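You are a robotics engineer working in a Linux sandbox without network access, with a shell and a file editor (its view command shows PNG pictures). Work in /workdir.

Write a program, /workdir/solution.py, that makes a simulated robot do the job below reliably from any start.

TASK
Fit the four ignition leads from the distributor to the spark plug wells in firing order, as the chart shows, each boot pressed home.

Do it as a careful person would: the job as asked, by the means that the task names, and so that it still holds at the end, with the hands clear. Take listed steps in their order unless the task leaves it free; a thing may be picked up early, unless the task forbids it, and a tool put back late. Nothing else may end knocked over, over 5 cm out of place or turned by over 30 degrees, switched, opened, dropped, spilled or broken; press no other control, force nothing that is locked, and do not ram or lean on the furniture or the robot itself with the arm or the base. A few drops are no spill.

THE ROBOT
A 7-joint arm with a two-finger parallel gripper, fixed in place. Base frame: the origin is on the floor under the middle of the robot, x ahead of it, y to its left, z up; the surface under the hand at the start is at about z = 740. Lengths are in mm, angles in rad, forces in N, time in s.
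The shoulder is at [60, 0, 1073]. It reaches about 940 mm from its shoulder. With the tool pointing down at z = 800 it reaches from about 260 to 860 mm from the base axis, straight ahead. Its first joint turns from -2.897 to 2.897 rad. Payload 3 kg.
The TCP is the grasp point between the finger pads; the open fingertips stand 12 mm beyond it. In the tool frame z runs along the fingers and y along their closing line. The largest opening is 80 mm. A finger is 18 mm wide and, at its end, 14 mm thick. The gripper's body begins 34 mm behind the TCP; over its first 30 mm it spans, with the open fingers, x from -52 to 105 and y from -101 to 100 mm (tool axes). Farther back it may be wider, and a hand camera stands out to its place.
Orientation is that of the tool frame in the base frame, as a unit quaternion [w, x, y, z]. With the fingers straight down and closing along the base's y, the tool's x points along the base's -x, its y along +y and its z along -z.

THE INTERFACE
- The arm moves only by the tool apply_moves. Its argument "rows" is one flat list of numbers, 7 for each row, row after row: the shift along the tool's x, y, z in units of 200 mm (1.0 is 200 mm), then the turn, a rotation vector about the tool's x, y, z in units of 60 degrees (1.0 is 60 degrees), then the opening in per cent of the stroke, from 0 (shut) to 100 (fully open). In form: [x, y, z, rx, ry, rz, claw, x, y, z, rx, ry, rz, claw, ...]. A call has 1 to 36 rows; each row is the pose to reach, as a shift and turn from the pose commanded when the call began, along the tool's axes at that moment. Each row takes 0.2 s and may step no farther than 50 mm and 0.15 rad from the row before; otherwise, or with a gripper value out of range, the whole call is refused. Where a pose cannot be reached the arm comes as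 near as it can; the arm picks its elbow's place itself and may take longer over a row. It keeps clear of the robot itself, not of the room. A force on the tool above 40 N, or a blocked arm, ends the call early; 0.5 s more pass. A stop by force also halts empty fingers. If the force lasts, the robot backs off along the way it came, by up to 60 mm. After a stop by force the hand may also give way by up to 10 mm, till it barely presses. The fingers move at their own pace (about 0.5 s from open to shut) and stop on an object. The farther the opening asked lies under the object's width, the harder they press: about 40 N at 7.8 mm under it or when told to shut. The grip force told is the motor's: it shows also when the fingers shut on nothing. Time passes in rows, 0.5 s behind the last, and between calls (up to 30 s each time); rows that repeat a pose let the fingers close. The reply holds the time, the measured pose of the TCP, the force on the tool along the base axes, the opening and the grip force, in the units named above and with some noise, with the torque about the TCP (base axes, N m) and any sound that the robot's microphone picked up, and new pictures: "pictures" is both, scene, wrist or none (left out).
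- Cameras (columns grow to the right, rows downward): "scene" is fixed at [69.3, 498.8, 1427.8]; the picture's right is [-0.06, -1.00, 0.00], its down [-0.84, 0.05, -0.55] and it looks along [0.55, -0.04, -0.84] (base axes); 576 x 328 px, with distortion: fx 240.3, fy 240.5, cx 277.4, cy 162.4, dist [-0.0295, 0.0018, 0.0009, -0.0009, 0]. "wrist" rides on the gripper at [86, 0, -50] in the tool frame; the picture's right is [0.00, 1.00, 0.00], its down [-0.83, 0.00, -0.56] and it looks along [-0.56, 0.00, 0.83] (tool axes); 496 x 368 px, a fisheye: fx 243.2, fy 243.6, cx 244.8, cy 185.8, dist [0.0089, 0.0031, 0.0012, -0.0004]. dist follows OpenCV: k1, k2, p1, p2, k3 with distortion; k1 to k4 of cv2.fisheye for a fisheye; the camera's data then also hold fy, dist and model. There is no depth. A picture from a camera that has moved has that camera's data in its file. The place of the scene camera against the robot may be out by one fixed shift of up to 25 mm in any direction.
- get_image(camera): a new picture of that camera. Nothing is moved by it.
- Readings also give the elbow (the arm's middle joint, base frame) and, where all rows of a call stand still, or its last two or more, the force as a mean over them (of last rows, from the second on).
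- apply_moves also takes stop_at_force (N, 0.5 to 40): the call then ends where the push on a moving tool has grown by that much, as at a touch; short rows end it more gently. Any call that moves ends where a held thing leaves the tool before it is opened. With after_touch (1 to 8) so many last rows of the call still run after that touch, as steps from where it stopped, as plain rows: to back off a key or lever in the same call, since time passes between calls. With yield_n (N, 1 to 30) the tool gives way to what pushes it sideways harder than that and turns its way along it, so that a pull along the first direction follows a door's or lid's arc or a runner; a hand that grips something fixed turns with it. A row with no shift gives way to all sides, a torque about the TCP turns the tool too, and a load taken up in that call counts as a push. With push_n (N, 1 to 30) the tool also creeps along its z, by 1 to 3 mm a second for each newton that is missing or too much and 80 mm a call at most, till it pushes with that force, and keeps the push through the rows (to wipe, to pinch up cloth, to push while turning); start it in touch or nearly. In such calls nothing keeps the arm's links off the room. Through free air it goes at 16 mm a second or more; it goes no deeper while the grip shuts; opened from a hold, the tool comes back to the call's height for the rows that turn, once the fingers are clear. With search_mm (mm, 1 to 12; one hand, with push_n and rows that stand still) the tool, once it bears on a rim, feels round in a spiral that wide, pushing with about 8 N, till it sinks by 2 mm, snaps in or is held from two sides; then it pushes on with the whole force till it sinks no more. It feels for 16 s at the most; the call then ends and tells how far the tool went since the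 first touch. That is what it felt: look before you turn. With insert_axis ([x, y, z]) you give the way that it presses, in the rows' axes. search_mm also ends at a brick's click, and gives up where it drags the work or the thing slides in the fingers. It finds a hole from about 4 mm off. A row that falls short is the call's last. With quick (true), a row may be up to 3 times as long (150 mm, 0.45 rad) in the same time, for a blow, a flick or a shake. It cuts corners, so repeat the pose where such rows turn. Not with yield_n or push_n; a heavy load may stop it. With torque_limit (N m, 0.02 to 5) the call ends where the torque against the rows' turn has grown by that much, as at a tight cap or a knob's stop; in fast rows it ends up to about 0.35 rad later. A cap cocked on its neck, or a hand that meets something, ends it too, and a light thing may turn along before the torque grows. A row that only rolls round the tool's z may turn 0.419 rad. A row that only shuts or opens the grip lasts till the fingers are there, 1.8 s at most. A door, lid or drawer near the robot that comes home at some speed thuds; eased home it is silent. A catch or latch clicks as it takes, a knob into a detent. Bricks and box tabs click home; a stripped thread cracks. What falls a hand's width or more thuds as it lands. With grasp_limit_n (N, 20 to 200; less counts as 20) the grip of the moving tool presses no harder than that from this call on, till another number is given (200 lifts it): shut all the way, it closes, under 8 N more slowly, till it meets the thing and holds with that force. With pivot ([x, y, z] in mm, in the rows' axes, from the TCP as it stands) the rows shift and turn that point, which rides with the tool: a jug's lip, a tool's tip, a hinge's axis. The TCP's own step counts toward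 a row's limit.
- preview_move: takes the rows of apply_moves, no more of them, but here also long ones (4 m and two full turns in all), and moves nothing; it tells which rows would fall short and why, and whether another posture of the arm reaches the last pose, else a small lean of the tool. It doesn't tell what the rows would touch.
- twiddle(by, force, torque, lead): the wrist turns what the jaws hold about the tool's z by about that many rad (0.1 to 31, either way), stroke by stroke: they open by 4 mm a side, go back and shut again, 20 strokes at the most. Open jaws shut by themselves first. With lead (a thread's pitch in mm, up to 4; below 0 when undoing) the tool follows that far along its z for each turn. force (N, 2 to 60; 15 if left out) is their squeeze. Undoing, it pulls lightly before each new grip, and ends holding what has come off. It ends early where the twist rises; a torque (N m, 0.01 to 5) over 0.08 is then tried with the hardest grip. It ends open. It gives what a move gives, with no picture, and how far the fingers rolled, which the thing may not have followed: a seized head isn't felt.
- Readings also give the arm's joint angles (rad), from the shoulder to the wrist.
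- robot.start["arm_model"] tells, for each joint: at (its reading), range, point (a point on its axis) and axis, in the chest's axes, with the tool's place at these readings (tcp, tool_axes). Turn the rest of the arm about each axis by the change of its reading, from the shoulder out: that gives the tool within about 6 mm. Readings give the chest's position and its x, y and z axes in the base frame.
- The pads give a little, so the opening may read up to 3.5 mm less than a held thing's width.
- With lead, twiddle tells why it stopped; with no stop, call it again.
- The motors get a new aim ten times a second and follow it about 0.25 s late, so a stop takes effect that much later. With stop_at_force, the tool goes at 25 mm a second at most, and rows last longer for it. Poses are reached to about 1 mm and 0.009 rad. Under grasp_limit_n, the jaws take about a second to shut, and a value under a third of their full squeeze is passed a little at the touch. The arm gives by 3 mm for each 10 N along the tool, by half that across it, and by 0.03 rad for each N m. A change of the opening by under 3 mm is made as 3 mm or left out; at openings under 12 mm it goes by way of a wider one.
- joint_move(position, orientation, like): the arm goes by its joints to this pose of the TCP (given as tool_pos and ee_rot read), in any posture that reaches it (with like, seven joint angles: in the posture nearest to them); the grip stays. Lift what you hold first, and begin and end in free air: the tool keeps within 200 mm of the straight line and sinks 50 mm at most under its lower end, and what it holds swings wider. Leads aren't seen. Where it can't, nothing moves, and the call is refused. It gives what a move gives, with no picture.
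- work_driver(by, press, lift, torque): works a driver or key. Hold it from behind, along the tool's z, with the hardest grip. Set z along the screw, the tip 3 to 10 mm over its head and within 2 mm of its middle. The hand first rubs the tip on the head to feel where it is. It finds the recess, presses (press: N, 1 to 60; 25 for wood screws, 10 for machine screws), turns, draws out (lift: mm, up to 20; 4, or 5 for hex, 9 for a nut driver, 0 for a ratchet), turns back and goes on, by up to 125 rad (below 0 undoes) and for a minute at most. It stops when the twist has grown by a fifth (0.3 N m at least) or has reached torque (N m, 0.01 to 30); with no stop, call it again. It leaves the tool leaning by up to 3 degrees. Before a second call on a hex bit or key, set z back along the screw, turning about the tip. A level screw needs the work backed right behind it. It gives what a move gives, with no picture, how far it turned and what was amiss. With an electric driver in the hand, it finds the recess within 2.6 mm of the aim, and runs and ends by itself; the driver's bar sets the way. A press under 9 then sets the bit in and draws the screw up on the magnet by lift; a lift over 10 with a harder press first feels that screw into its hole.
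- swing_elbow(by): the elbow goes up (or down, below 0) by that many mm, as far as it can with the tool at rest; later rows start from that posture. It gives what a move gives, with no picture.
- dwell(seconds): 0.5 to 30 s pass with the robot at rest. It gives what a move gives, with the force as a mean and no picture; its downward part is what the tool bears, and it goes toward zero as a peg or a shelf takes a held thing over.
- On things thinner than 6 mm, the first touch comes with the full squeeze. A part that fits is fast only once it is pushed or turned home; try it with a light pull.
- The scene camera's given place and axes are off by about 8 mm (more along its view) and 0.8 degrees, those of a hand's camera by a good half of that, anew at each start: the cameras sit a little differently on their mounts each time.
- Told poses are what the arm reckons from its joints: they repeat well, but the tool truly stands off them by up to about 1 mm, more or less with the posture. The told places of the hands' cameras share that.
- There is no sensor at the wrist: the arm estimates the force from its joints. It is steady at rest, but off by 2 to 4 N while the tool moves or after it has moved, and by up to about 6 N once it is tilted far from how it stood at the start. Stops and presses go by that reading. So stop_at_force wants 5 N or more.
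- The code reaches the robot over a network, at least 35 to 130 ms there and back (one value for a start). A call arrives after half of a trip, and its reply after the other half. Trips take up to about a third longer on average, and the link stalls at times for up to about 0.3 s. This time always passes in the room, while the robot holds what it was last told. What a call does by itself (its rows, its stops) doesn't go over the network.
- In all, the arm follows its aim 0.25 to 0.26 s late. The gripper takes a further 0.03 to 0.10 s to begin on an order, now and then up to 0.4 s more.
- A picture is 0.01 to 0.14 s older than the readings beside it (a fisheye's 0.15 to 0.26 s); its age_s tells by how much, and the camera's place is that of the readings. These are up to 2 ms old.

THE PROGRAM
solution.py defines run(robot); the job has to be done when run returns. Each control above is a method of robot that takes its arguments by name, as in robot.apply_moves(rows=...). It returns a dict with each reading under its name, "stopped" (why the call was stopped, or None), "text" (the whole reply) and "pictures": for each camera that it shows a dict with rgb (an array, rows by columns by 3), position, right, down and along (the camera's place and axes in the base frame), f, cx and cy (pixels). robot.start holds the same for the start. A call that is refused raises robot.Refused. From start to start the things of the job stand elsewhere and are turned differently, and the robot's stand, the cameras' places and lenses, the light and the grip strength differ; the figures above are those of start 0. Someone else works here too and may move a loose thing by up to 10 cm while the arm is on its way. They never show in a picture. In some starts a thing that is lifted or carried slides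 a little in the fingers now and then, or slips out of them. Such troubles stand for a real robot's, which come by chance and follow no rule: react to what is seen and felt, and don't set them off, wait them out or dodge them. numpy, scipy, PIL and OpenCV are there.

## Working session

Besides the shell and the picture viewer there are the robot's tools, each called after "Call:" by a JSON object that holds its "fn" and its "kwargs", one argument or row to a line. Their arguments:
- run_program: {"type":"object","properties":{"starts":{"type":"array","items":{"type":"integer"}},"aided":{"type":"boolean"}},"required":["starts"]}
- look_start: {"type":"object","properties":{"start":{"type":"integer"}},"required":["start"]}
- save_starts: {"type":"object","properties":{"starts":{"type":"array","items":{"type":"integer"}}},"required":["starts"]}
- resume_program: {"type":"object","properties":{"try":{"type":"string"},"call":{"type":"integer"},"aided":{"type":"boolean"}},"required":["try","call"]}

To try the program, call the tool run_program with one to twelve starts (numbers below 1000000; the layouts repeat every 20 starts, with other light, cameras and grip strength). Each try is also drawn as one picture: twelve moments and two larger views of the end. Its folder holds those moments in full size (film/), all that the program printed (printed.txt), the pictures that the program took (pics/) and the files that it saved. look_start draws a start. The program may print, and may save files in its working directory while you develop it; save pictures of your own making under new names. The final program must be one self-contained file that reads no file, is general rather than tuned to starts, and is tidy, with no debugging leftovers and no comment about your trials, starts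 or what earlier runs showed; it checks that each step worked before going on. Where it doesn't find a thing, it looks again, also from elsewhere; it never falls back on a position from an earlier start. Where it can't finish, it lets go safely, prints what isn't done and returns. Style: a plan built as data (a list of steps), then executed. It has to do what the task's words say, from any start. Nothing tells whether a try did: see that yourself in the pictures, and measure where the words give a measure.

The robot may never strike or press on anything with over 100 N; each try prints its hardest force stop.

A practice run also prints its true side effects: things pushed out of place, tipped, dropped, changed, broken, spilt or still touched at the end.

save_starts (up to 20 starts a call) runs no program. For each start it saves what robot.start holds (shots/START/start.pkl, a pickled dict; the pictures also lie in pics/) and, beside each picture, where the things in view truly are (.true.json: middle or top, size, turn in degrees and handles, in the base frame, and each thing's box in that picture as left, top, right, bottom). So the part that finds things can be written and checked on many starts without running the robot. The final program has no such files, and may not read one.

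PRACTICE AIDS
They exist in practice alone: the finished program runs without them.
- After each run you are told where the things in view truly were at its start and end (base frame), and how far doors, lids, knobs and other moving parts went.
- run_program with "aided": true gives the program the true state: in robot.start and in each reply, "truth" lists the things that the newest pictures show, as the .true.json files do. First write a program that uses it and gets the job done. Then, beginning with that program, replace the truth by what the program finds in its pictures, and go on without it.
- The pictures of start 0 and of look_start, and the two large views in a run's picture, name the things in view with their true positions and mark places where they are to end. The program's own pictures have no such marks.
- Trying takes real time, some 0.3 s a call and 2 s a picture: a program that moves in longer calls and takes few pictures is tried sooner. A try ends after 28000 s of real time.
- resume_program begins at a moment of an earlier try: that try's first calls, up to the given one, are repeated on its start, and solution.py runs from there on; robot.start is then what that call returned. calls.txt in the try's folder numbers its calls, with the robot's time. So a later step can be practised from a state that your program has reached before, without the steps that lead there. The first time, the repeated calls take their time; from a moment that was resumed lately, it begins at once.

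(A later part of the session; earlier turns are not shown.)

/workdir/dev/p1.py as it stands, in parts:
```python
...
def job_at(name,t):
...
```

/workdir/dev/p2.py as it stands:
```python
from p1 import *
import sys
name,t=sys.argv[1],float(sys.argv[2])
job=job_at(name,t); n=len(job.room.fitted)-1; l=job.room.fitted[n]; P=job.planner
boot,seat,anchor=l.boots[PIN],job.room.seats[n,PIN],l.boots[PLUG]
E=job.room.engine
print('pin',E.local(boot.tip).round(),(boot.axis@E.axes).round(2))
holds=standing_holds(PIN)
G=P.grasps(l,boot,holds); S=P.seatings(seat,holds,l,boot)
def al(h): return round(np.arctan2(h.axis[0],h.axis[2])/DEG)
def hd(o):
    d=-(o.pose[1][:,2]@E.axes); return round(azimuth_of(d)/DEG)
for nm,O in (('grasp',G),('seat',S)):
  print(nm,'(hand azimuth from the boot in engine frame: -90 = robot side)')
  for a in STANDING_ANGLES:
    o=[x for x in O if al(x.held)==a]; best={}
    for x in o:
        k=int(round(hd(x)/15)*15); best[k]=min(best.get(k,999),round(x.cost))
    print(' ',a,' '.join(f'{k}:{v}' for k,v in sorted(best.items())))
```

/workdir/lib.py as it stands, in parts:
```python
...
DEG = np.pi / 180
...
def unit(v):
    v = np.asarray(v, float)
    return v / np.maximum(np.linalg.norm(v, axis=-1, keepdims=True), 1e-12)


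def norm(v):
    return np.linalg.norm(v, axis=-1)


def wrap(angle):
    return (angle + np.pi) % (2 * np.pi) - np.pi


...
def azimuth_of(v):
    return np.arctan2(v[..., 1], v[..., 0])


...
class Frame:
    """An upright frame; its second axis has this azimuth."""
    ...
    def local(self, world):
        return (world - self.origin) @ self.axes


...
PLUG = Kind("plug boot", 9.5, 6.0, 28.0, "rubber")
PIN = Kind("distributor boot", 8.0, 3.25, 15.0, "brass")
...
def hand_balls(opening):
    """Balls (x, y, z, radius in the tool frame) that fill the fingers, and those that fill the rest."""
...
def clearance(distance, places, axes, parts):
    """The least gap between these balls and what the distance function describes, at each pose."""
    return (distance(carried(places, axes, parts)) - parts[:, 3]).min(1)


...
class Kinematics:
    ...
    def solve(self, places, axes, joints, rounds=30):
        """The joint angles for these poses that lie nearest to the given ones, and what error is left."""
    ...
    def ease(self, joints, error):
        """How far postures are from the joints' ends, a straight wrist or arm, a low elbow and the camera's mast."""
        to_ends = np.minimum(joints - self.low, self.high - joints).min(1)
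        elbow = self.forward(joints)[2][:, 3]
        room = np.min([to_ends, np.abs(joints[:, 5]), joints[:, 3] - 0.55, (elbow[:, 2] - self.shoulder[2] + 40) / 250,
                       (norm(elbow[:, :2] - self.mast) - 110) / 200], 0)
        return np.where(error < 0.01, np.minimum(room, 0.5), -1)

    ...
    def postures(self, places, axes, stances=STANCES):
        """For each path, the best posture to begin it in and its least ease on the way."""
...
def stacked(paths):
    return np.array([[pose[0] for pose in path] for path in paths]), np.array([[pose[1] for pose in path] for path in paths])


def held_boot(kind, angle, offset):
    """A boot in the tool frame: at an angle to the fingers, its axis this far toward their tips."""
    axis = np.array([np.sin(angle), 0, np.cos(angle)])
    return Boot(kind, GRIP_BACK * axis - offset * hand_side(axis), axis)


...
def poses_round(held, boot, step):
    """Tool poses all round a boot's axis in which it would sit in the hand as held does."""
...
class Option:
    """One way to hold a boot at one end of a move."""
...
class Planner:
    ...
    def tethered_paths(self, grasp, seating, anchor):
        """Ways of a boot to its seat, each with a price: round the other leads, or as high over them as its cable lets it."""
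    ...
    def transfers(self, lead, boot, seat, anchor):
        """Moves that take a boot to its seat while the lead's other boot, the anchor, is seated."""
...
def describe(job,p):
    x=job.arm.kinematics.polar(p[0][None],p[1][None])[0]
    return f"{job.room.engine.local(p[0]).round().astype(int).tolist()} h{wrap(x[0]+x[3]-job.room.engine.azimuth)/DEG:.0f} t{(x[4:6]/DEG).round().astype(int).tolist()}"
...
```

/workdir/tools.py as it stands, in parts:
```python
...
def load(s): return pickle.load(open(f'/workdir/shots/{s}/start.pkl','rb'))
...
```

```bash
cd /workdir && grep -h "  loose" runs/017_start*/notes.txt | awk '{print NF-1, $0}' | grep "^4" | sort | uniq -c; for s in 15 1; do echo == $s; grep -E "STEP|move cost|hang|landing|  free" runs/017_start$s/notes.txt | cut -c1-150 | head -48; done
```

```text
      1 4   loose ['pd-1', 'pd-1', 'p-1', 'd1']
     11 4   loose ['pd-1', 'pd-1', 'pd-1', 'pd-1']
== 15
STEP find the engine 0 0.00
STEP measure the wells and towers 0 3.10
STEP read the chart 0 28.90
STEP seat the first lead's plug boot 0 32.50
  move cost 5.73 alpha 40 [ 6.6  0.  19.2] [-280, -114, -53] h-5 t[0, 50] -> [-280, -114, 305] h-5 t[0, 0] q [1.26 0.79 0.04 1.62 0.42 1.51 0.39]
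  move cost 4.00 alpha 40 [ 6.3  0.  19.7] [-271, -100, 305] h34 t[0, -7] -> [-121, -8, 19] h15 t[0, -40] q [-0.1   0.74  1.87  2.05 -0.71  1.41  0.6 
  hang ahead/left/up [ 36.5 -38.1 -66. ] tilt 18
  landing [-78.  16.] [-108.   23.]
   mv 103.00 [294.3 479.  848. ] err [-1.15  0.32  8.1 ] F [ 2.6  0.4 -1.6] w 18.00 q [-0.3   0.99  1.25  2.42 -2.29  0.69  1.57] stopped in row 10: t
   mv 105.70 [294.5 479.3 848.1] err [ 0.54 -0.24  8.29] F [ 1.5 -0.6 -0.8] w 18.00 q [-0.3   0.99  1.25  2.42 -2.29  0.69  1.56] stopped in row 10: t
   mv 108.20 [293.7 478.1 848. ] err [ 0.17 -0.08  8.34] F [ 1.   0.7 -2.2] w 18.00 q [-0.31  0.98  1.25  2.42 -2.27  0.68  1.55] stopped in row 9: th
   mv 118.60 [295.5 481.7 818.1] err [-0.55 -1.54  9.75] F [ 1.5  1.5 -2.1] w 18.00 q [-0.26  1.05  1.19  2.4  -2.42  0.72  1.64] stopped in row 34: t
STEP seat the first lead's distributor boot 0 121.70
  free [np.float64(0.75)] [-44.  17.   2.] True
  move cost 1.88 alpha 50 [13.3  0.  13.7] [-54, 18, 35] h51 t[11, -34] -> [22, 98, 45] h90 t[0, -50] q [ 1.95  0.28 -0.94  2.48  1.9   0.39 -2.39]
   mv 182.10 [469.4 453.1 845.3] err [ 1.4 -0.9 10.2] F [-3.3 -2.6  0.7] w 15.00 q [ 1.24  0.78 -0.74  1.81  1.37  1.47 -2.5 ] stopped in row 34: the 
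STEP seat the second lead's plug boot 0 185.40
  move cost 15.23 alpha -70 [-15.4   0.   13.4] [-351, 34, -53] h-164 t[0, -20] -> [-327, 26, 305] h-164 t[0, 0] q [ 1.38  0.97  0.02  1.19  0.1   1.3
  move cost 4.13 alpha -70 [-15.9   0.   14.2] [-316, 18, 305] h-169 t[0, 8] -> [38, -7, 20] h157 t[0, 70] q [ 2.07  0.43 -0.82  1.52  0.32  1.33 -2.9
  hang ahead/left/up [-13.2  43.8 -66.6] tilt 17
  landing [90. -4.] None
   mv 244.90 [407.1 367.2 848.8] err [ 0.49 -0.28  8.97] F [ 2.9  2.5 -0.5] w 18.00 q [ 1.81  0.41 -0.8   2.54 -2.46  0.8   0.04] stopped in row 9: th
   mv 247.60 [406.3 366.8 849.5] err [-0.38 -0.13  8.46] F [ 3.8  1.9 -1.2] w 18.00 q [ 1.81  0.4  -0.8   2.55 -2.46  0.8   0.04] stopped in row 9: th
   mv 257.40 [409.3 367.6 819.8] err [-1.16  1.28  9.85] F [ 3.6  4.  -2.4] w 17.80 q [ 1.77  0.52 -0.72  2.52 -2.45  0.86  0.13] stopped in row 32: t
STEP seat the second lead's distributor boot 0 260.50
  free [np.float64(0.64)] [ 95. -13.   2.] True
  move cost 11.26 alpha 40 [ 6.6  0.  19.2] [90, -21, 35] h-5 t[7, -41] -> [-24, 104, 45] h-143 t[0, -40] q [-0.95  0.8   1.43  2.72 -2.34  0.74  1.68
STEP seat the third lead's plug boot 0 345.00
  move cost 26.70 alpha 45 [ 8.3  0.  18.6] [329, -4, -53] h-28 t[0, 45] -> [329, -4, 305] h-28 t[0, 0] q [ 0.29  1.07 -0.    1.06 -0.01  1.8  -0.01]
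  move cost 3.21 alpha 45 [ 6.5  0.  22.7] [314, -8, 301] h153 t[0, -6] -> [124, 12, 21] h172 t[0, -45] q [ 0.29  0.06  0.    1.89  0.    1.19 -3.15]
  hang ahead/left/up [ 33.  -36.7 -65.5] tilt 17
  landing [ 78. -16.] [107. -18.]
   mv 411.90 [481.5 319.7 850.1] err [0.33 0.63 8.79] F [ 2.1 -0.1  2.8] w 17.50 q [ 0.53  0.72  0.14  1.57 -0.07  1.64 -3.09] stopped in row 10: the 
   mv 420.10 [480.3 318.3 821.5] err [ 0.2  0.4 18. ] F [ 0.1 -1.2  2.8] w 17.50 q [ 0.52  0.76  0.16  1.57 -0.09  1.62 -3.09] stopped in row 24: the 
   mv 425.50 [480.5 318.  821.5] err [ 0.4  0.1 12.5] F [ 0.2 -2.1  2.4] w 17.50 q [ 0.5   0.78  0.18  1.54 -0.1   1.64 -3.08] stopped in row 24: the 
STEP seat the third lead's distributor boot 0 440.40
  free [np.float64(0.73)] [ 50. -19.   1.] False
  free [np.float64(0.74), np.float64(0.04)] [ 50. -19.   1.] True
  move cost 47.52 alpha 40 [ 6.6  0.  19.2] [60, -24, 34] h3 t[-17, -38] -> [-27, 138, 45] h-90 t[0, -40] q [-1.04  1.07  1.23  2.62 -2.14  0.31  1.13
   mv 516.10 [463.5 516.2 861. ] err [0.23 1.32 5.7 ] F [4.9 0.9 2. ] w 14.80 q [ 1.49  0.78 -0.52  1.62 -0.36  1.05  2.07] stopped in row 11: the for
   mv 518.60 [463.3 516.3 859.6] err [ 0.3 -0.  10.7] F [3.9 2.4 1.5] w 14.80 q [ 1.62  0.83 -0.69  1.65 -0.19  1.01  1.98] stopped in row 9: the forc
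   mv 521.90 [463.4 517.5 862.4] err [ 0.38 -0.52  4.43] F [4.1 2.  1.7] w 14.80 q [ 1.61  0.84 -0.68  1.63 -0.19  1.02  1.98] stopped in row 11: the 
   mv 524.70 [463.1 516.9 860.4] err [ 0.35 -0.74  6.73] F [4.8 0.7 2.7] w 14.50 q [ 1.61  0.83 -0.68  1.65 -0.2   1.    1.98] stopped in row 11: the 
   mv 527.20 [463.1 517.  859.7] err [-1.2  1.  12.1] F [2.9 1.7 2. ] w 14.50 q [ 1.61  0.82 -0.67  1.64 -0.19  1.02  1.97] stopped in row 9: the forc
   mv 530.30 [462.2 518.4 862.6] err [ 0.42 -0.45  3.55] F [4.3 0.4 1.2] w 14.50 q [ 1.69  0.91 -0.77  1.61 -0.13  1.04  1.95] stopped in row 11: the 
   mv 533.70 [462.5 518.  861.1] err [ 0.18 -0.61  5.14] F [3.3 2.5 0.7] w 14.50 q [ 1.69  0.9  -0.77  1.63 -0.13  1.02  1.95] stopped in row 12: the 
   mv 536.20 [462.9 517.2 859.2] err [-1.1  1.2 12.7] F [3.4 2.9 1.6] w 14.50 q [ 1.67  0.86 -0.75  1.64 -0.1   1.01  1.93] stopped in row 9: the forc
STEP seat the fourth lead's plug boot 0 551.10
== 1
STEP find the engine 0 0.00
STEP measure the wells and towers 0 3.70
STEP read the chart 0 28.20
STEP seat the first lead's plug boot 0 31.60
  move cost 5.90 alpha 40 [ 6.6  0.  19.2] [385, 13, -53] h29 t[0, 50] -> [385, 13, 305] h29 t[0, 0] q [ 0.65  1.1  -0.08  1.07 -0.45  1.69 -0.59]
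  move cost 8.93 alpha 40 [ 6.2  0.  20.1] [364, 9, 305] h-32 t[0, -5] -> [-121, -8, 20] h15 t[0, -40] q [-0.72  0.74  1.5   1.66 -0.75  1.46  0.65]
  hang ahead/left/up [ 30.7 -65.  -78.6] tilt 10
  landing [-78.  16.] [-65.  23.]
   mv 100.50 [258.9 585.1 847.4] err [-0.28 -0.2   9.06] F [-1.1  3.   0.2] w 17.70 q [ 0.35  0.69  0.85  2.11 -2.09  0.45  1.82] stopped in row 9: th
   mv 103.30 [259.3 585.9 848.1] err [0.16 0.1  8.15] F [-2.5  1.4 -0.3] w 17.70 q [ 0.35  0.69  0.85  2.11 -2.11  0.46  1.83] stopped in row 10: the 
   mv 105.90 [259.9 586.8 847.4] err [0.13 0.69 7.51] F [-2.2  2.8  0.4] w 17.70 q [ 0.34  0.71  0.87  2.11 -2.2   0.47  1.89] stopped in row 10: the 
   mv 108.60 [259.9 586.9 847.4] err [-0.02 -0.69  8.36] F [-1.3  0.8  1.9] w 17.70 q [ 0.34  0.7   0.86  2.11 -2.16  0.48  1.87] stopped in row 10: t
   mv 119.00 [259.7 587.3 817.9] err [-0.6 -1.6 10. ] F [-2.5  1.3 -0.5] w 17.70 q [ 0.14  1.    1.07  2.15 -2.38  0.72  1.8 ] stopped in row 34: the 
STEP seat the first lead's distributor boot 0 122.40
  free [np.float64(0.75)] [-93.  16.   1.] True
  move cost 18.42 alpha 50 [ 9.9  0.  17.8] [-86, 11, 34] h36 t[-4, -52] -> [27, 98, 45] h90 t[0, -50] q [ 1.52  0.36 -0.37  2.3   2.43  0.51 -2.52]
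STEP seat the second lead's plug boot 0 186.10
  move cost 29.29 alpha -70 [-15.4   0.   13.4] [-364, -23, -47] h178 t[15, -23] -> [-251, -43, 305] h178 t[0, 0] q [ 1.36  1.07  0.1   1.07  0.39  1.
  move cost 1.43 alpha -70 [-15.8   0.   13.6] [-247, -42, 304] h-169 t[0, 12] -> [39, -7, 20] h165 t[0, 70] q [ 1.45  0.31 -0.    1.54  0.    1.29 -2
  hang ahead/left/up [ -5.1  46.1 -67.7] tilt 16
  landing [90. -4.] None
   mv 249.10 [372.9 472.5 847.4] err [0.99 0.88 7.37] F [0.4 3.7 0.6] w 17.40 q [ 1.4   0.41 -0.27  2.37 -2.41  0.87 -0.17] stopped in row 11: the for
   mv 251.60 [373.1 472.6 846.9] err [-1.4 -0.3 10.4] F [-0.2  1.8  0.5] w 17.40 q [ 1.39  0.4  -0.27  2.37 -2.4   0.85 -0.19] stopped in row 9: the f
   mv 260.10 [374.8 472.8 819.2] err [-2.3 -0.7 16.4] F [-4.4  0.3  2. ] w 17.40 q [ 1.38  0.46 -0.24  2.36 -2.43  0.91 -0.13] stopped in row 25: the 
STEP seat the second lead's distributor boot 0 271.80
  free [np.float64(0.65)] [92. -1.  1.] True
  move cost 52.51 alpha 30 [ 3.2  0.  20.1] [95, 2, 35] h143 t[1, -25] -> [-24, 104, 45] h-150 t[0, -30] q [ 0.75  0.6   0.    1.68  0.27  1.23 -2.66]
   mv 332.10 [407.2 596.  860.1] err [ 0.34 -0.08  7.79] F [ 0.8 -3.   2.5] w 13.30 q [ 1.02  1.17  0.15  0.7  -0.24  1.8  -3.33] stopped in row 11: t
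   mv 340.40 [407.4 595.8 844.2] err [ 1.7  2.8 19. ] F [1.2 2.  2.9] w 13.00 q [ 1.01  1.18  0.16  0.69 -0.25  1.78 -3.33] stopped in row 24: the for
   mv 345.80 [407.7 595.7 844.2] err [ 1.9  1.6 17.7] F [ 0.8 -0.4  3.2] w 12.70 q [ 1.1   1.17 -0.05  0.71 -0.06  1.77 -3.4 ] stopped in row 24: the 
   mv 353.60 [407.3 595.1 844.2] err [ 0.6  1.6 16.4] F [3.2 2.5 4. ] w 14.30 q [ 1.1   1.26 -0.05  0.55 -0.07  1.87 -3.4 ] stopped in row 18: the for
STEP seat the second lead's distributor boot 1 382.80
  move cost 13.11 alpha -30 [-3.2  0.  20.1] [-27, 101, 49] h67 t[0, 30] -> [-27, 101, 45] h67 t[0, 30] q [ 1.24  1.11 -0.06  0.78 -0.3   1.64 -0.73]
STEP seat the third lead's plug boot 0 432.80
  move cost 34.41 alpha -70 [-15.4   0.   13.4] [-286, -4, -53] h152 t[0, -20] -> [-217, -25, 305] h152 t[0, 0] q [ 1.32  0.95  0.06  1.27  0.28  1.12
  move cost 10.34 alpha -70 [-15.1   0.   13.9] [-216, -24, 305] h-28 t[0, 12] -> [130, 4, 19] h-60 t[0, 70] q [ 0.71  0.41  0.83  1.54 -0.31  1.32  1
  hang ahead/left/up [-35.4  61.6 -76.3] tilt 11
  landing [82. 20.] None
   mv 502.30 [445.2 416.4 846.6] err [-0.1 -0.3 10.7] F [-4.1 -1.6 -0.2] w 17.40 q [0.04 1.03 0.67 1.5  0.34 1.6  0.82] stopped in row 9: the force on
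   mv 504.60 [446.3 416.  848.9] err [0.59 0.15 8.64] F [-3.3 -1.4  0.7] w 17.40 q [0.04 1.02 0.67 1.51 0.33 1.58 0.81] stopped in row 8: the force on
   mv 507.20 [443.5 416.8 848.3] err [-1.01 -0.1   8.31] F [-5.2  1.   2.8] w 17.40 q [0.04 1.04 0.67 1.49 0.35 1.62 0.82] stopped in row 10: the forc
   mv 509.90 [443.8 417.  848.4] err [0.8  0.47 8.94] F [-7.2  0.2  2.9] w 17.40 q [0.05 1.03 0.67 1.49 0.35 1.61 0.81] stopped in row 10: the force o
   mv 512.50 [442.2 417.1 848.1] err [0.08 0.25 8.4 ] F [-3.6 -1.6  1.5] w 17.40 q [0.05 1.06 0.67 1.48 0.36 1.64 0.82] stopped in row 10: the force o
   mv 523.00 [444.3 417.  818.3] err [-0.03 -0.36  9.56] F [-4.4 -0.8  1.9] w 17.40 q [0.07 1.2  0.65 1.34 0.38 1.74 0.8 ] stopped in row 34: the forc
STEP seat the third lead's distributor boot 0 526.50
  free [np.float64(0.69)] [79. 18.  0.] True
  move cost 30.07 alpha 30 [ 3.2  0.  20.1] [93, 32, 29] h145 t[8, -52] -> [-15, 143, 45] h135 t[0, -30] q [ 0.61  1.14  0.08  0.9   0.45  1.87 -2.69]
   mv 591.50 [440.6 617.3 859.8] err [ 1.21 -0.31  7.48] F [-0.8 -0.9 -0.5] w 14.30 q [ 0.79  1.08  0.23  0.92  0.22  1.48 -2.26] stopped in row 11: t
```

```bash
cd /workdir/dev && cat > hand.py <<'E'
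from common import *
import json
L=pickle.load(open('layouts.pkl','rb'))
for s in range(20):
    T=json.load(open(f'/workdir/shots/{s}/pics/000_scene.true.json'))['things']; E=Frame(*L[s]); o=[]
    for i,t in enumerate(T):
        if t['name']=='ignition lead' and i+2<len(T) and 'spark' in T[i+1]['name'] and 'distr' in T[i+2]['name']:
            c,p,d=(E.local(np.array(x['centre'])) for x in T[i:i+3])
            ax=unit((p+d)/2-c); o.append(f"({p[0]:.0f},{p[1]:.0f}) tip{azimuth_of(ax)/DEG:.0f} {'A' if np.cross(ax,d-p)[2]>0 else 'B'} {norm(d-p):.0f}")
    print(s,' | '.join(o))
E
python hand.py
```

```text
0 (-377,-24) tip-110 A 46 | (-316,-117) tip-104 A 46 | (155,-126) tip-74 A 47 | (311,-137) tip-125 A 46
1 (-354,-34) tip-94 A 40 | (-293,-107) tip-61 A 46 | (248,-109) tip-74 A 46 | (405,-1) tip-61 A 46
2 (-429,-64) tip-92 A 46 | (-300,29) tip-56 A 46 | (153,-136) tip-104 A 46 | (342,-72) tip-76 A 46
3 (-414,-39) tip-112 A 47 | (-241,-102) tip-99 A 47 | (205,-131) tip-84 A 46 | (341,-48) tip-99 A 47
4 (-413,-120) tip-92 A 46 | (-304,-78) tip-115 A 47 | (230,-82) tip-95 A 47 | (381,-28) tip-74 A 46
5 (-389,-30) tip-101 A 46 | (-296,-107) tip-100 A 46 | (250,-114) tip-68 A 46 | (311,29) tip-92 A 46
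6 (-442,-60) tip-114 A 46 | (-268,-7) tip-93 A 46 | (172,-165) tip-89 A 47 | (313,-120) tip-75 A 47
7 (-416,27) tip-85 A 47 | (-230,-120) tip-107 A 47 | (192,-153) tip-81 A 46 | (335,-60) tip-107 A 46
8 (-392,-101) tip-91 A 46 | (-279,-113) tip-97 A 47 | (222,33) tip-125 A 47 | (361,-127) tip-111 A 47
9 (-385,-111) tip-97 A 46 | (-210,-141) tip-85 A 47 | (242,-65) tip-72 A 46 | (410,-75) tip-57 A 46
10 (-378,17) tip-72 A 46 | (-224,-154) tip-85 A 46 | (205,-154) tip-103 A 47 | (357,-109) tip-116 A 46
11 (-427,-25) tip-123 A 47 | (-252,-36) tip-87 A 47 | (265,51) tip-89 A 42 | (322,-64) tip-91 A 46
12 (-397,-89) tip-86 A 47 | (-287,-110) tip-69 A 47 | (247,50) tip-119 A 43 | (368,30) tip-60 A 68
13 (-397,-58) tip-51 A 46 | (-269,-84) tip-57 A 47 | (275,-74) tip-124 A 46 | (381,-56) tip-126 A 47
14 (-368,-73) tip-97 A 46 | (-205,-145) tip-81 A 46 | (244,-149) tip-87 A 46 | (363,17) tip-83 A 46
15 (-337,22) tip-74 A 46 | (-271,-128) tip-94 A 47 | (257,-82) tip-119 A 46 | (332,-14) tip-118 A 46
16 (-419,-36) tip-96 A 46 | (-250,-121) tip-88 A 46 | (219,-19) tip-83 A 46 | (397,-14) tip-56 A 46
17 (-445,102) tip-147 A 89 | (-295,-96) tip-67 A 46 | (263,-42) tip-109 A 47 | (227,-128) tip-91 A 46
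18 (-382,-100) tip-95 A 47 | (-292,-76) tip-84 A 47 | (131,-154) tip-114 A 46 | (386,-67) tip-94 A 46
19 (-403,-9) tip-122 A 46 | (-296,-25) tip-112 A 46 | (169,-106) tip-115 A 40 | (340,-115) tip-51 A 57
```

```bash
cd /workdir/dev && python p2.py 017_11 930 && cat > p3.py <<'E'
from p1 import *
name,t=sys.argv[1],float(sys.argv[2])
job=job_at(name,t); n=len(job.room.fitted)-1; l=job.room.fitted[n]; P=job.planner; E=job.room.engine
boot,seat,anchor=l.boots[PIN],job.room.seats[n,PIN],l.boots[PLUG]
def al(h): return round(np.arctan2(h.axis[0],h.axis[2])/DEG)
def hd(p): return round(azimuth_of(-(p[1][:,2]@E.axes))/DEG)
W=P.workable
def w(moves):
    c=[m.cost for m in moves]; out=W(moves)
    for i in np.argsort(c)[:int(sys.argv[3])]:
        m=moves[i]; print(round(c[i]),m.cost.round() if np.isfinite(m.cost) else '-','a',al(m.held),hd(m.path[1]),hd(m.path[-1]),end=' | ')
    return out
P.workable=w
M=P.transfers(l,boot,seat,anchor); print(len(M))
K=job.arm.kinematics; print(K.low,K.high)
E
python p3.py 017_12 300 40
```

```text
pin [58. 25.  2.] [-0.34  0.03 -0.94]
grasp (hand azimuth from the boot in engine frame: -90 = robot side)
  30 -165:58 -150:74 -135:101 -120:66 -105:61 -90:61 -75:48 -60:104 -45:184 -30:178 -15:154 0:170 15:75 30:27 45:33 60:38 75:60 90:74 105:158 120:101 135:72 150:57 165:58
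  40 -180:72 -165:97 -150:92 -135:65 -120:56 -105:35 -90:39 -75:62 -60:82 -45:189 15:63 30:5 45:8 60:22 75:22 120:161 135:87 150:63 165:59 180:60
  50 -180:124 -165:138 -150:67 -135:52 -120:57 -105:37 -90:48 -75:55 -60:60 30:4 45:12 150:99 165:84 180:104
  60 -60:112 150:176
  -30 -165:122 -150:116 -135:133 -120:106 -105:87 -90:80 -75:69 -60:137 -45:208 -30:190 -15:175 0:210 15:130 30:65 45:51 60:55 75:109 90:140 105:162 120:145 135:135 150:124 165:123
  -40 -180:146 -165:164 -150:160 -135:121 -120:105 -105:76 -90:70 -75:101 -60:135 -30:206 -15:180 0:176 15:103 30:62 45:59 60:51 75:59 90:97 105:131 120:165 135:164 150:147 165:150 180:147
  -50 -180:203 -165:212 -150:138 -135:120 -120:84 -105:82 -90:97 -75:104 -60:119 -45:214 -30:192 15:148 30:44 45:51 105:128 120:153 135:161 150:178 165:168 180:188
  -60 -165:211 -150:100 -135:99 -120:86 -105:82 -90:113 120:173 150:211
  -75 -165:96 -150:65 -135:75 -120:72 -105:68 150:190 165:188 180:190
seat (hand azimuth from the boot in engine frame: -90 = robot side)
  30 -165:29 -150:60 -135:81 -120:112 -105:102 -90:118 -75:93 -60:93 -45:101 -30:65 -15:55 0:75 15:89 30:54
  40 -165:24 -150:66 -135:80 -120:105 -60:117 -45:116 -30:87 0:103 15:76
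  50 -165:52 -150:69 0:73 15:43
  60 0:89 15:57
  -30 -180:18 -165:28 -150:60 -135:81 -120:109 -105:93 -90:111 -75:86 -60:91 -45:101 -30:65 -15:55 0:75 15:89 30:54
  -40 -165:21 -150:62 -135:78 -120:98 -105:105 -60:111 -45:111 -30:87 0:103 15:76
  -50 -165:38 -150:63 -135:72 -120:86 -105:77 -90:115 0:73 15:43
  -60 -165:35 -150:63 -120:111 -105:85 -90:110 -75:105 0:89 15:57
  -75 -150:63 -135:119 -105:90 -90:123 0:94 15:60
   options 464 1.87 256 16.45
49 - a -75 -46 -165 | 50 - a -75 -31 -165 | 50 - a -75 -7 -165 | 52 - a -75 -46 -165 | 52 - a -75 8 -165 | 53 - a -75 -46 -165 | 53 - a -75 -31 -165 | 53 - a -75 -31 -165 | 53 - a -75 -7 -165 | 53 - a -75 -15 -165 | 54 - a -75 1 -165 | 54 - a -75 24 -165 | 55 - a -75 8 -165 | 55 - a -75 -46 -165 | 56 - a -75 16 -165 | 56 - a -75 -31 -165 | 56 - a -75 -15 -165 | 57 - a -75 1 -165 | 57 - a -75 24 -165 | 58 - a -75 16 -165 | 59 - a -75 32 -165 | 62 - a -75 32 -165 | 64 - a -60 -48 -165 | 65 - a -60 -48 -165 | 66 - a -60 -32 -165 | 67 - a -60 -48 -165 | 68 - a -60 -15 -165 | 68 - a -60 -48 -165 | 69 - a -60 -32 -165 | 69 - a -60 -32 -165 | 71 - a -60 1 -165 | 71 - a -60 -15 -165 | 71 - a -60 -48 180 | 72 - a -60 -32 -165 | 73 - a -60 -32 180 | 73 - a -60 1 -165 | 73 - a -60 -15 -165 | 74 - a -60 -48 180 | 75 - a -60 -15 180 | 75 - a -60 17 -165 | 4
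[-2.86234 -1.72788 -2.86234  0.10472 -2.86234 -0.57596 -3.64774] [2.86234 1.72788 2.86234 3.03687 2.86234 3.12414 2.07694]
```

```bash
cd /workdir/dev && cat > p4.py <<'E'
from p1 import *
name,t=sys.argv[1],float(sys.argv[2])
job=job_at(name,t); n=len(job.room.fitted)-1; l=job.room.fitted[n]; P=job.planner; E=job.room.engine; K=job.arm.kinematics
boot,seat,anchor=l.boots[PIN],job.room.seats[n,PIN],l.boots[PLUG]
def hd(p): return round(azimuth_of(-(p[1][:,2]@E.axes))/DEG)
held=held_boot(PIN,float(sys.argv[3])*DEG,2)
def opt(b,az):
    pl,ax=poses_round(held,b,7.5); i=np.argmin([abs(wrap((hd((p,a))-az)*DEG)) for p,a in zip(pl,ax)]); return Option(held,(pl[i],ax[i]),0)
g,e=opt(boot,float(sys.argv[4])),opt(seat,float(sys.argv[5]))
for k,(path,price) in enumerate(P.tethered_paths(g,e,anchor)):
    if k!=1: continue
    pl,ax=stacked([path]); q,ease=K.postures(pl,ax); print(price,ease)
    q,_=K.postures(pl[:,:2],ax[:,:2])
    for p in path:
        q,err=K.solve(p[0][None],p[1][None],q,rounds=3); print(describe(job,p),q[0].round(2),err.round(3),K.ease(q,err).round(2),clearance(job.room.solid_distance,p[0][None],p[1][None],hand_balls(0)[1]).round())
E
python p4.py 017_12 300 -60 0 -165
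```

```text
2.0 [0.48100856]
[151, -11, 57] h-91 t[2, 53] [0.36 0.65 0.14 1.77 0.82 1.24 0.79] [0.] [0.5] [70.]
[95, -11, 34] h-91 t[2, 53] [0.41 0.66 0.18 1.83 0.88 1.13 0.78] [0.] [0.5] [26.]
[95, -11, 64] h-91 t[2, 53] [0.41 0.6  0.18 1.85 0.87 1.16 0.81] [0.] [0.5] [55.]
[95, -11, 83] h-91 t[2, 47] [0.45 0.53 0.16 1.88 0.82 1.11 0.88] [0.] [0.5] [81.]
[95, -11, 103] h-91 t[1, 41] [0.5  0.46 0.14 1.91 0.75 1.07 0.95] [0.] [0.5] [108.]
[95, -11, 122] h-91 t[1, 35] [0.54 0.4  0.12 1.93 0.66 1.03 1.04] [0.] [0.5] [134.]
[95, -11, 141] h-91 t[1, 29] [0.59 0.35 0.1  1.94 0.57 1.   1.13] [0.] [0.5] [160.]
[95, -11, 160] h-91 t[1, 23] [0.63 0.3  0.07 1.95 0.46 0.99 1.22] [0.] [0.5] [181.]
[95, -11, 179] h-91 t[1, 18] [0.67 0.26 0.06 1.95 0.35 0.99 1.32] [0.] [0.5] [198.]
[95, -11, 198] h-91 t[0, 12] [0.71 0.23 0.04 1.94 0.23 1.   1.42] [0.] [0.5] [215.]
[95, -11, 218] h-91 t[0, 6] [0.75 0.2  0.03 1.92 0.11 1.02 1.51] [0.] [0.5] [232.]
[95, -11, 237] h-91 t[0, 0] [ 0.78  0.18  0.02  1.9  -0.    1.06  1.6 ] [0.] [0.48] [249.]
[90, -5, 237] h-81 t[0, 0] [ 0.77  0.2   0.03  1.87 -0.01  1.07  1.44] [0.] [0.5] [246.]
[85, 0, 237] h-71 t[0, 0] [ 0.77  0.22  0.05  1.85 -0.01  1.08  1.28] [0.] [0.5] [243.]
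[80, 6, 237] h-61 t[0, 0] [ 0.76  0.24  0.07  1.82 -0.02  1.08  1.12] [0.] [0.5] [243.]
[75, 12, 237] h-52 t[0, 0] [ 0.75  0.26  0.09  1.8  -0.02  1.09  0.96] [0.] [0.5] [243.]
[69, 18, 237] h-42 t[0, 0] [ 0.74  0.27  0.1   1.77 -0.03  1.1   0.8 ] [0.] [0.5] [243.]
[64, 23, 237] h-32 t[0, 0] [ 0.73  0.29  0.12  1.74 -0.04  1.11  0.64] [0.] [0.5] [243.]
[58, 29, 237] h-22 t[0, 0] [ 0.73  0.31  0.15  1.72 -0.05  1.11  0.49] [0.] [0.5] [243.]
[53, 35, 237] h-13 t[0, 0] [ 0.72  0.33  0.17  1.69 -0.06  1.12  0.33] [0.] [0.5] [244.]
[47, 40, 237] h-3 t[0, 0] [ 0.71  0.35  0.19  1.66 -0.07  1.13  0.17] [0.] [0.5] [245.]
[41, 46, 237] h7 t[0, 0] [ 0.7   0.37  0.21  1.63 -0.08  1.14  0.02] [0.] [0.5] [245.]
[35, 51, 237] h17 t[0, 0] [ 0.69  0.4   0.23  1.6  -0.1   1.15 -0.14] [0.] [0.5] [244.]
[29, 56, 237] h27 t[0, 0] [ 0.68  0.42  0.26  1.57 -0.11  1.17 -0.29] [0.] [0.5] [244.]
[23, 62, 237] h36 t[0, 0] [ 0.67  0.44  0.28  1.54 -0.13  1.18 -0.45] [0.] [0.5] [243.]
[17, 67, 237] h46 t[0, 0] [ 0.66  0.46  0.31  1.51 -0.15  1.19 -0.6 ] [0.] [0.5] [243.]
[11, 72, 237] h56 t[0, 0] [ 0.66  0.49  0.33  1.48 -0.16  1.2  -0.75] [0.] [0.5] [243.]
[4, 77, 237] h66 t[0, 0] [ 0.65  0.51  0.36  1.44 -0.18  1.22 -0.91] [0.] [0.5] [243.]
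[-2, 83, 237] h75 t[0, 0] [ 0.65  0.54  0.38  1.41 -0.2   1.23 -1.06] [0.] [0.5] [242.]
[-9, 88, 237] h85 t[0, 0] [ 0.64  0.57  0.41  1.37 -0.23  1.25 -1.21] [0.] [0.5] [237.]
[-15, 93, 237] h95 t[0, 0] [ 0.64  0.6   0.43  1.33 -0.25  1.27 -1.37] [0.] [0.5] [233.]
[-22, 97, 237] h105 t[0, 0] [ 0.64  0.62  0.46  1.29 -0.27  1.28 -1.52] [0.] [0.5] [230.]
[-22, 97, 220] h105 t[0, 6] [ 0.68  0.62  0.42  1.33 -0.36  1.25 -1.47] [0.] [0.5] [223.]
[-22, 97, 203] h105 t[0, 12] [ 0.73  0.63  0.38  1.36 -0.46  1.22 -1.41] [0.] [0.5] [206.]
[-22, 97, 186] h105 t[0, 18] [ 0.78  0.64  0.34  1.39 -0.55  1.21 -1.34] [0.] [0.5] [188.]
[-22, 97, 169] h105 t[0, 24] [ 0.84  0.66  0.29  1.4  -0.65  1.2  -1.27] [0.] [0.5] [168.]
[-22, 97, 153] h105 t[0, 30] [ 0.89  0.68  0.25  1.41 -0.74  1.21 -1.21] [0.] [0.5] [149.]
[-22, 97, 136] h105 t[0, 36] [ 0.95  0.71  0.21  1.41 -0.83  1.22 -1.14] [0.] [0.5] [130.]
[-22, 97, 119] h105 t[0, 42] [ 1.    0.75  0.17  1.4  -0.91  1.25 -1.07] [0.] [0.5] [110.]
[-22, 97, 102] h105 t[0, 48] [ 1.05  0.8   0.13  1.38 -0.98  1.28 -1.01] [0.] [0.5] [91.]
[-22, 97, 85] h105 t[0, 54] [ 1.1   0.86  0.09  1.35 -1.05  1.33 -0.96] [0.] [0.5] [72.]
[-22, 97, 68] h105 t[0, 60] [ 1.15  0.92  0.05  1.31 -1.11  1.37 -0.92] [0.] [0.5] [53.]
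[-22, 97, 45] h105 t[0, 60] [ 1.15  0.96  0.05  1.29 -1.11  1.36 -0.9 ] [0.] [0.5] [33.]
```

```bash
cd /workdir && for s in 4 9 3 7; do echo == $s; grep -B4 "TROUBLE something" runs/017_start$s/notes.txt | grep -E "stopped" | cut -c1-175 | head -9; done; python dev/s.py 017 1 3 7 9 15 | cut -c1-900
```

```text
== 4
   mv 1538.60 [575.1 245.4 756. ] err [-4.3 -1.4 12.5] F [ 1.3 -2.4  0.1] w 31.50 q [-0.72  1.1   0.95  2.14 -2.26  0.4  -1.9 ] stopped in row 14: the force on the tool change
   mv 1591.80 [575.1 245.5 756. ] err [-2.4 -0.2 12. ] F [-1.  -1.5 -0.1] w 31.90 q [-0.6   0.97  0.9   2.13 -1.64  0.47 -2.32] stopped in row 15: the force on the tool change
   mv 1645.10 [574.9 245.6 756. ] err [-2.1 -0.3 12.1] F [-0.8 -1.5  0.8] w 31.70 q [-0.61  0.98  0.9   2.13 -1.65  0.46 -2.33] stopped in row 15: the force on the tool change
   mv 1692.30 [575.  245.5 756. ] err [-4.4 -1.1 12.5] F [ 0.5 -1.3  3.1] w 32.20 q [-0.72  1.1   0.95  2.14 -2.26  0.39 -1.91] stopped in row 14: the force on the tool change
   mv 1744.60 [574.8 245.4 756. ] err [-3.9 -0.9 11.8] F [-0.5 -0.6  1.8] w 31.50 q [-0.73  1.1   0.95  2.14 -2.25  0.4  -1.93] stopped in row 15: the force on the tool change
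   mv 1804.40 [574.7 245.3 756. ] err [-2.7  0.2 10.5] F [-1.7  0.1  2.3] w 31.30 q [-0.6   0.98  0.9   2.13 -1.64  0.47 -2.34] stopped in row 15: the force on the tool change
   mv 1848.70 [574.9 245.3 756. ] err [-2.3 -1.  10.9] F [-0.5 -0.5  3.2] w 31.70 q [ 1.16  0.74 -0.6   2.13  1.59  0.36 -1.45] stopped in row 16: the force on the tool change
   mv 1906.40 [575.  245.6 756. ] err [-1.69  0.28  7.45] F [ 0.  -0.2 -0.6] w 31.70 q [ 1.16  0.75 -0.6   2.12  1.59  0.36 -1.44] stopped in row 16: the force on the tool cha
   mv 2624.60 [433.3 533.9 844.6] err [23.3  6.2 19.7] F [ 1.3  0.3 11.1] w 28.80 q [0.89 0.87 0.01 1.24 0.14 1.43 0.76] stopped in row 13: the force on the tool changed by as
== 9
   mv 785.40 [ 363.1 -377.4  833.8] err [ 11.1 -55.4 -13. ] F [-0.5 -1.   0.4] w 29.40 q [-1.13  1.19  0.07  0.99  0.33  2.18  0.25] stopped in row 3: the force on the tool ch
   mv 860.90 [ 364.2 -373.4  837.7] err [ 6.2  2.  46.3] F [0.4 0.1 5.7] w 28.30 q [-0.98  0.31  0.02  2.15  0.29  1.11 -2.48] stopped in row 7: the force on the tool changed 
   mv 936.30 [ 361.2 -374.7  838.2] err [-2.9 -0.4 20.1] F [-2.6  0.8  2.5] w 29.40 q [-1.04  0.33  0.02  2.21  0.48  1.01 -2.81] stopped in row 13: the force on the tool chan
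   mv 981.60 [ 367.3 -372.7  838.8] err [6.98 0.11 5.17] F [0.  0.2 3.5] w 27.80 q [-0.74  0.59 -0.02  1.84 -0.26  1.46 -1.46] stopped in row 16: the force on the tool changed
   mv 2249.80 [ 403.2 -751.8  757.2] err [ 0.8  1.9 11.6] F [1.7 0.7 2.6] w 32.00 q [-1.11  1.19 -0.04  1.07 -0.09  0.54 -2.85] stopped in row 15: the force on the tool change
   mv 2329.70 [ 402.9 -751.8  757.2] err [ 0.3  1.5 11.3] F [0.8 1.1 2.3] w 31.70 q [-1.11  1.19 -0.04  1.07 -0.1   0.55 -2.84] stopped in row 15: the force on the tool change
== 3
== 7
   mv 614.90 [286.2 410.7 840.9] err [-9.2 19.4 31.8] F [-1.   1.1  7.8] w 28.90 q [ 1.13  0.27 -0.01  2.23 -0.06  0.95  1.61] stopped in row 11: the force on the tool changed
== 1 All four leads are fitted. 
1P@31 c6a40 c9a40 d5 p-0 | 1D@122 f c18a50 d1 p0 
2P@186 c29a-70 c1a-70 d3 p6 p-1 | 2D@271 f c53a30 helderr7 d2 p9 p8 p7 p6 p-4 prev prev prev !boot is not home yet | 2D.1@382 c13a-30 p2 
3P@432 c34a-70 c10a-70 helderr4 d6 p-0 | 3D@526 f c30a30 helderr4 d4 p0 prev 
4P@611 c39a90 c5a90 c9a45 c18a45 d1 p1 | 4D@754 f freeerr3 c134a40 F62 !arm was stopped: force on tool passed its limit  | 4D.1@810 F50 !arm was stopped: force on tool passed its limit  | 4D.2@812 f c117a30 !something is in fingers' way | 4D.3@857 f f f c6a-75 POP c21a-75 !boot is not home yet | 4D.4@974 c12a-70 ready0.59 c9a-70 d1 p-1 !boot is not home yet | 4D.5@1053 f c87a30 d1 p0 | check @1139 | stand @1158
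== 3 Not done: seat the fourth lead's distributor boot; check all boots; stand clear 
1P@31 c6a40 c8a40 d1 p-1 | 1D@116 f c10a50 helderr7 d22 !boot found no way in | 1D.1@245 f c9a40 helderr3 d5 p-0 
2P@328 c15a-70 c5a-70 helderr4 d12 p8 p7 p-1 | 2D@448 f c37a30 helderr5 d4 p1 p-9 prev prev 
3P@547 c39a90 c5a90 refu c4a45 c4a45 d3 p-0 | 3D@702 f c24a-50 d1 p0 prev prev 
4P@786 c39a90 c15a90 c12a-70 c10a-70 helderr3 d8 p-1 | 4D@946 f c3a40 POP c17a40 !boot is not home yet | 4D.1@1034 c6a45 c20a45 c6a45 d3 p-0 !boot is not home yet | 4D.2@1125 f freeerr4 c88a-60 !fingers did not close on distributor boot alone | 4D.3@1175 f freeerr12 c41a-30 !fingers did not close on distributor boot alone | 4D.4@1223 F54 !arm was stopped: force on tool passed its limit  | 4D.5@1225 F55 !arm was stopped: force on tool passed its limit  | 4D.6@1227 F48 !arm was stopped: force on tool passed its limit  | 4D.7@1229 F68 !arm was stopped: force on tool passed its limit  | 4D.8@1231 F47 !arm was stopped: force on tool passed its limit 
== 7 Not done: seat the first lead's distributor boot; seat the second lead's plug bo 
1P@29 c39a90 c10a90 c8a40 c18a40 d3 p5 p2 | 1D@197 f f f c2a40 POP c23a40 !boot is not home yet | 1D.1@313 studyerr4 c11a40 c7a41 helderr5 d6 p6 p0 !boot is not home yet | 1D.2@408 f f freeerr20 c2a-40 POP !arm has no way to do it THUD | 1D.3@484 c17a-70 c8a-70 d1 p2 !boot is not home yet | 1D.4@572 f c97a30 !something is in fingers' way | 1D.5@618 f f f c2a-40 POP !arm has no way to do it THUD | 1D.6@696 c12a-70 c6a-70 d4 p22 p20 !boot is not home yet | 1D.7@798 c89a-80 c12a-80 d1 p16 p15 p14 p10 p8 !boot is not home yet | 1D.8@962 f c5a-50 F41 p6 p6 p7 !boot is not home yet
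== 9 Not done: check all boots; stand clear 
1P@33 c4a45 c2a45 d1 p-1 | 1D@118 f f c3a50 d1 p-0 
2P@209 c4a40 c7a40 d3 p8 p-1 | 2D@303 f f c10a40 d1 p-1 
3P@409 c28a-80 c18a-80 d1 p-1 | 3D@496 f f f c2a50 POP c13a50 !boot is not home yet | 3D.1@612 c4a45 c5a45 c4a45 d1 p-1 !boot is not home yet | 3D.2@712 f f freeerr4 c78a-30 !something is in fingers' way prev prev prev | 3D.3@789 f f c182a-30 !something is in fingers' way | 3D.4@864 f f f c148a-30 !something is in fingers' way | 3D.5@940 f freeerr5 c84a-50 !something is in fingers' way | 3D.6@985 f f freeerr3 c2a50 POP c13a50 !boot is not home yet | 3D.7@1081 c4a45 c6a45 d1 p7 p-2 !boot is not home yet | 3D.8@1172 f freeerr3 c143a-75 d1 p2 
4P@1272 c39a90 c5a90 c4a40 c4a40 d1 p-1 | 4D@1438 f c59a40 POP helderr4 d4 p-0 | check @1536 f f f f f f c10a60 POP c17a60 !boot is not home yet | check .1@1708 c4a40 c4a40 d1 p-2 !a boot had come loose | check .2@1812 f f f f freeerr6 c29a50 POP helderr7 d2 p1 p1 p5 p3 !boot is not home yet | check .3@2001 !no loose lead is in sight | check .4@2062 THUD !no loose lead is in sight | check .5@2108 !no loose lead is in sight | check .6@2172 c42a-110 !something is in fingers' way | check .7@2253 c42a-110 !something is in fingers' way | check .8@2333 !no lead can be taken
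== 15 All four leads are fitted. 
1P@32 c6a40 c4a40 d4 p-0 | 1D@121 f c2a50 d1 p0 
2P@185 c15a-70 c4a-70 d3 p-0 | 2D@260 f c11a40 d1 p1 prev 
3P@345 c27a45 c3a45 d2 p8 p3 p-2 | 3D@440 f f c48a40 helderr4 d9 p-1 
4P@551 c4a40 c20a40 d3 p-0 | 4D@632 f c45a40 d1 p1 | check @714 | stand @732
```

```bash
cd /workdir && ls runs/017_start15 runs/017_start15/film; cat dev/v1.py dev/v2.py
```

```text
runs/017_start15:
calls.txt
film
film.png
notes.txt
pics
pics.pkl
printed.txt
solution.py
state.pkl

runs/017_start15/film:
00_0s.png
01_18s.png
02_61s.png
03_86s.png
04_134s.png
05_172s.png
06_237s.png
07_298s.png
08_415s.png
09_513s.png
10_678s.png
11_737s.png
import sys; sys.path.insert(0,'/workdir')
from lib import *
import tools
ims=[]
for a in sys.argv[1:]:
    if '_' in a: V=read_log('runs/'+a.replace('_','_start')); name=a
    else:
        im=np.asarray(V[int(a)].picture['rgb']).copy()
        im=(255*(im/255.)**0.75).astype(np.uint8)
        im=cv2.resize(im,(496,368),interpolation=cv2.INTER_CUBIC); cv2.putText(im,f'{name}:{a}',(3,14),0,0.5,(255,255,0)); ims.append(im)
tools.save('v.png',tools.tile(ims,3))
"""v2.py run_start state_index pic_offsets... : draws a logged state over pictures (offsets from the state's picture count)"""
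from common import *
ims=[]
def overlay(v,s,scale=1.3):
    im=cv2.resize((255*(np.asarray(v.picture['rgb'])/255.)**0.7).astype(np.uint8),None,fx=scale,fy=scale,interpolation=cv2.INTER_CUBIC)
    for (boots,line),col in zip(s['leads'],((255,255,0),(0,255,255),(255,0,255),(0,255,0),(255,128,0),(255,255,255))):
        for p in v.project(line): cv2.circle(im,tuple(((p+.5)*scale).astype(int)),1,col,-1)
        for k,(sh,ax) in boots.items():
            b=Boot(PLUG if 'plug' in k else PIN,sh,ax); P=(v.project(np.array([b.tail,b.tip]))+.5)*scale
            cv2.line(im,*[tuple(p.astype(int)) for p in P],col,1)
    return im
if __name__=='__main__':
    for a in sys.argv[1:]:
        if '_' in a: V,S,E=get(a); name=a
        elif a[0]=='s': s=S[int(a[1:])]
        elif a[0]=='t': s=min(S,key=lambda s:abs(V[s['n']-1].t-float(a[1:])))
        else:
            i=int(a) if int(a)>=0 else s['n']+int(a)
            im=overlay(V[i],s); cv2.putText(im,f'{name}:{i} t{V[i].t}',(3,14),0,0.5,(255,255,0)); ims.append(im)
    tools.save('v.png',tools.tile(ims,2))
```

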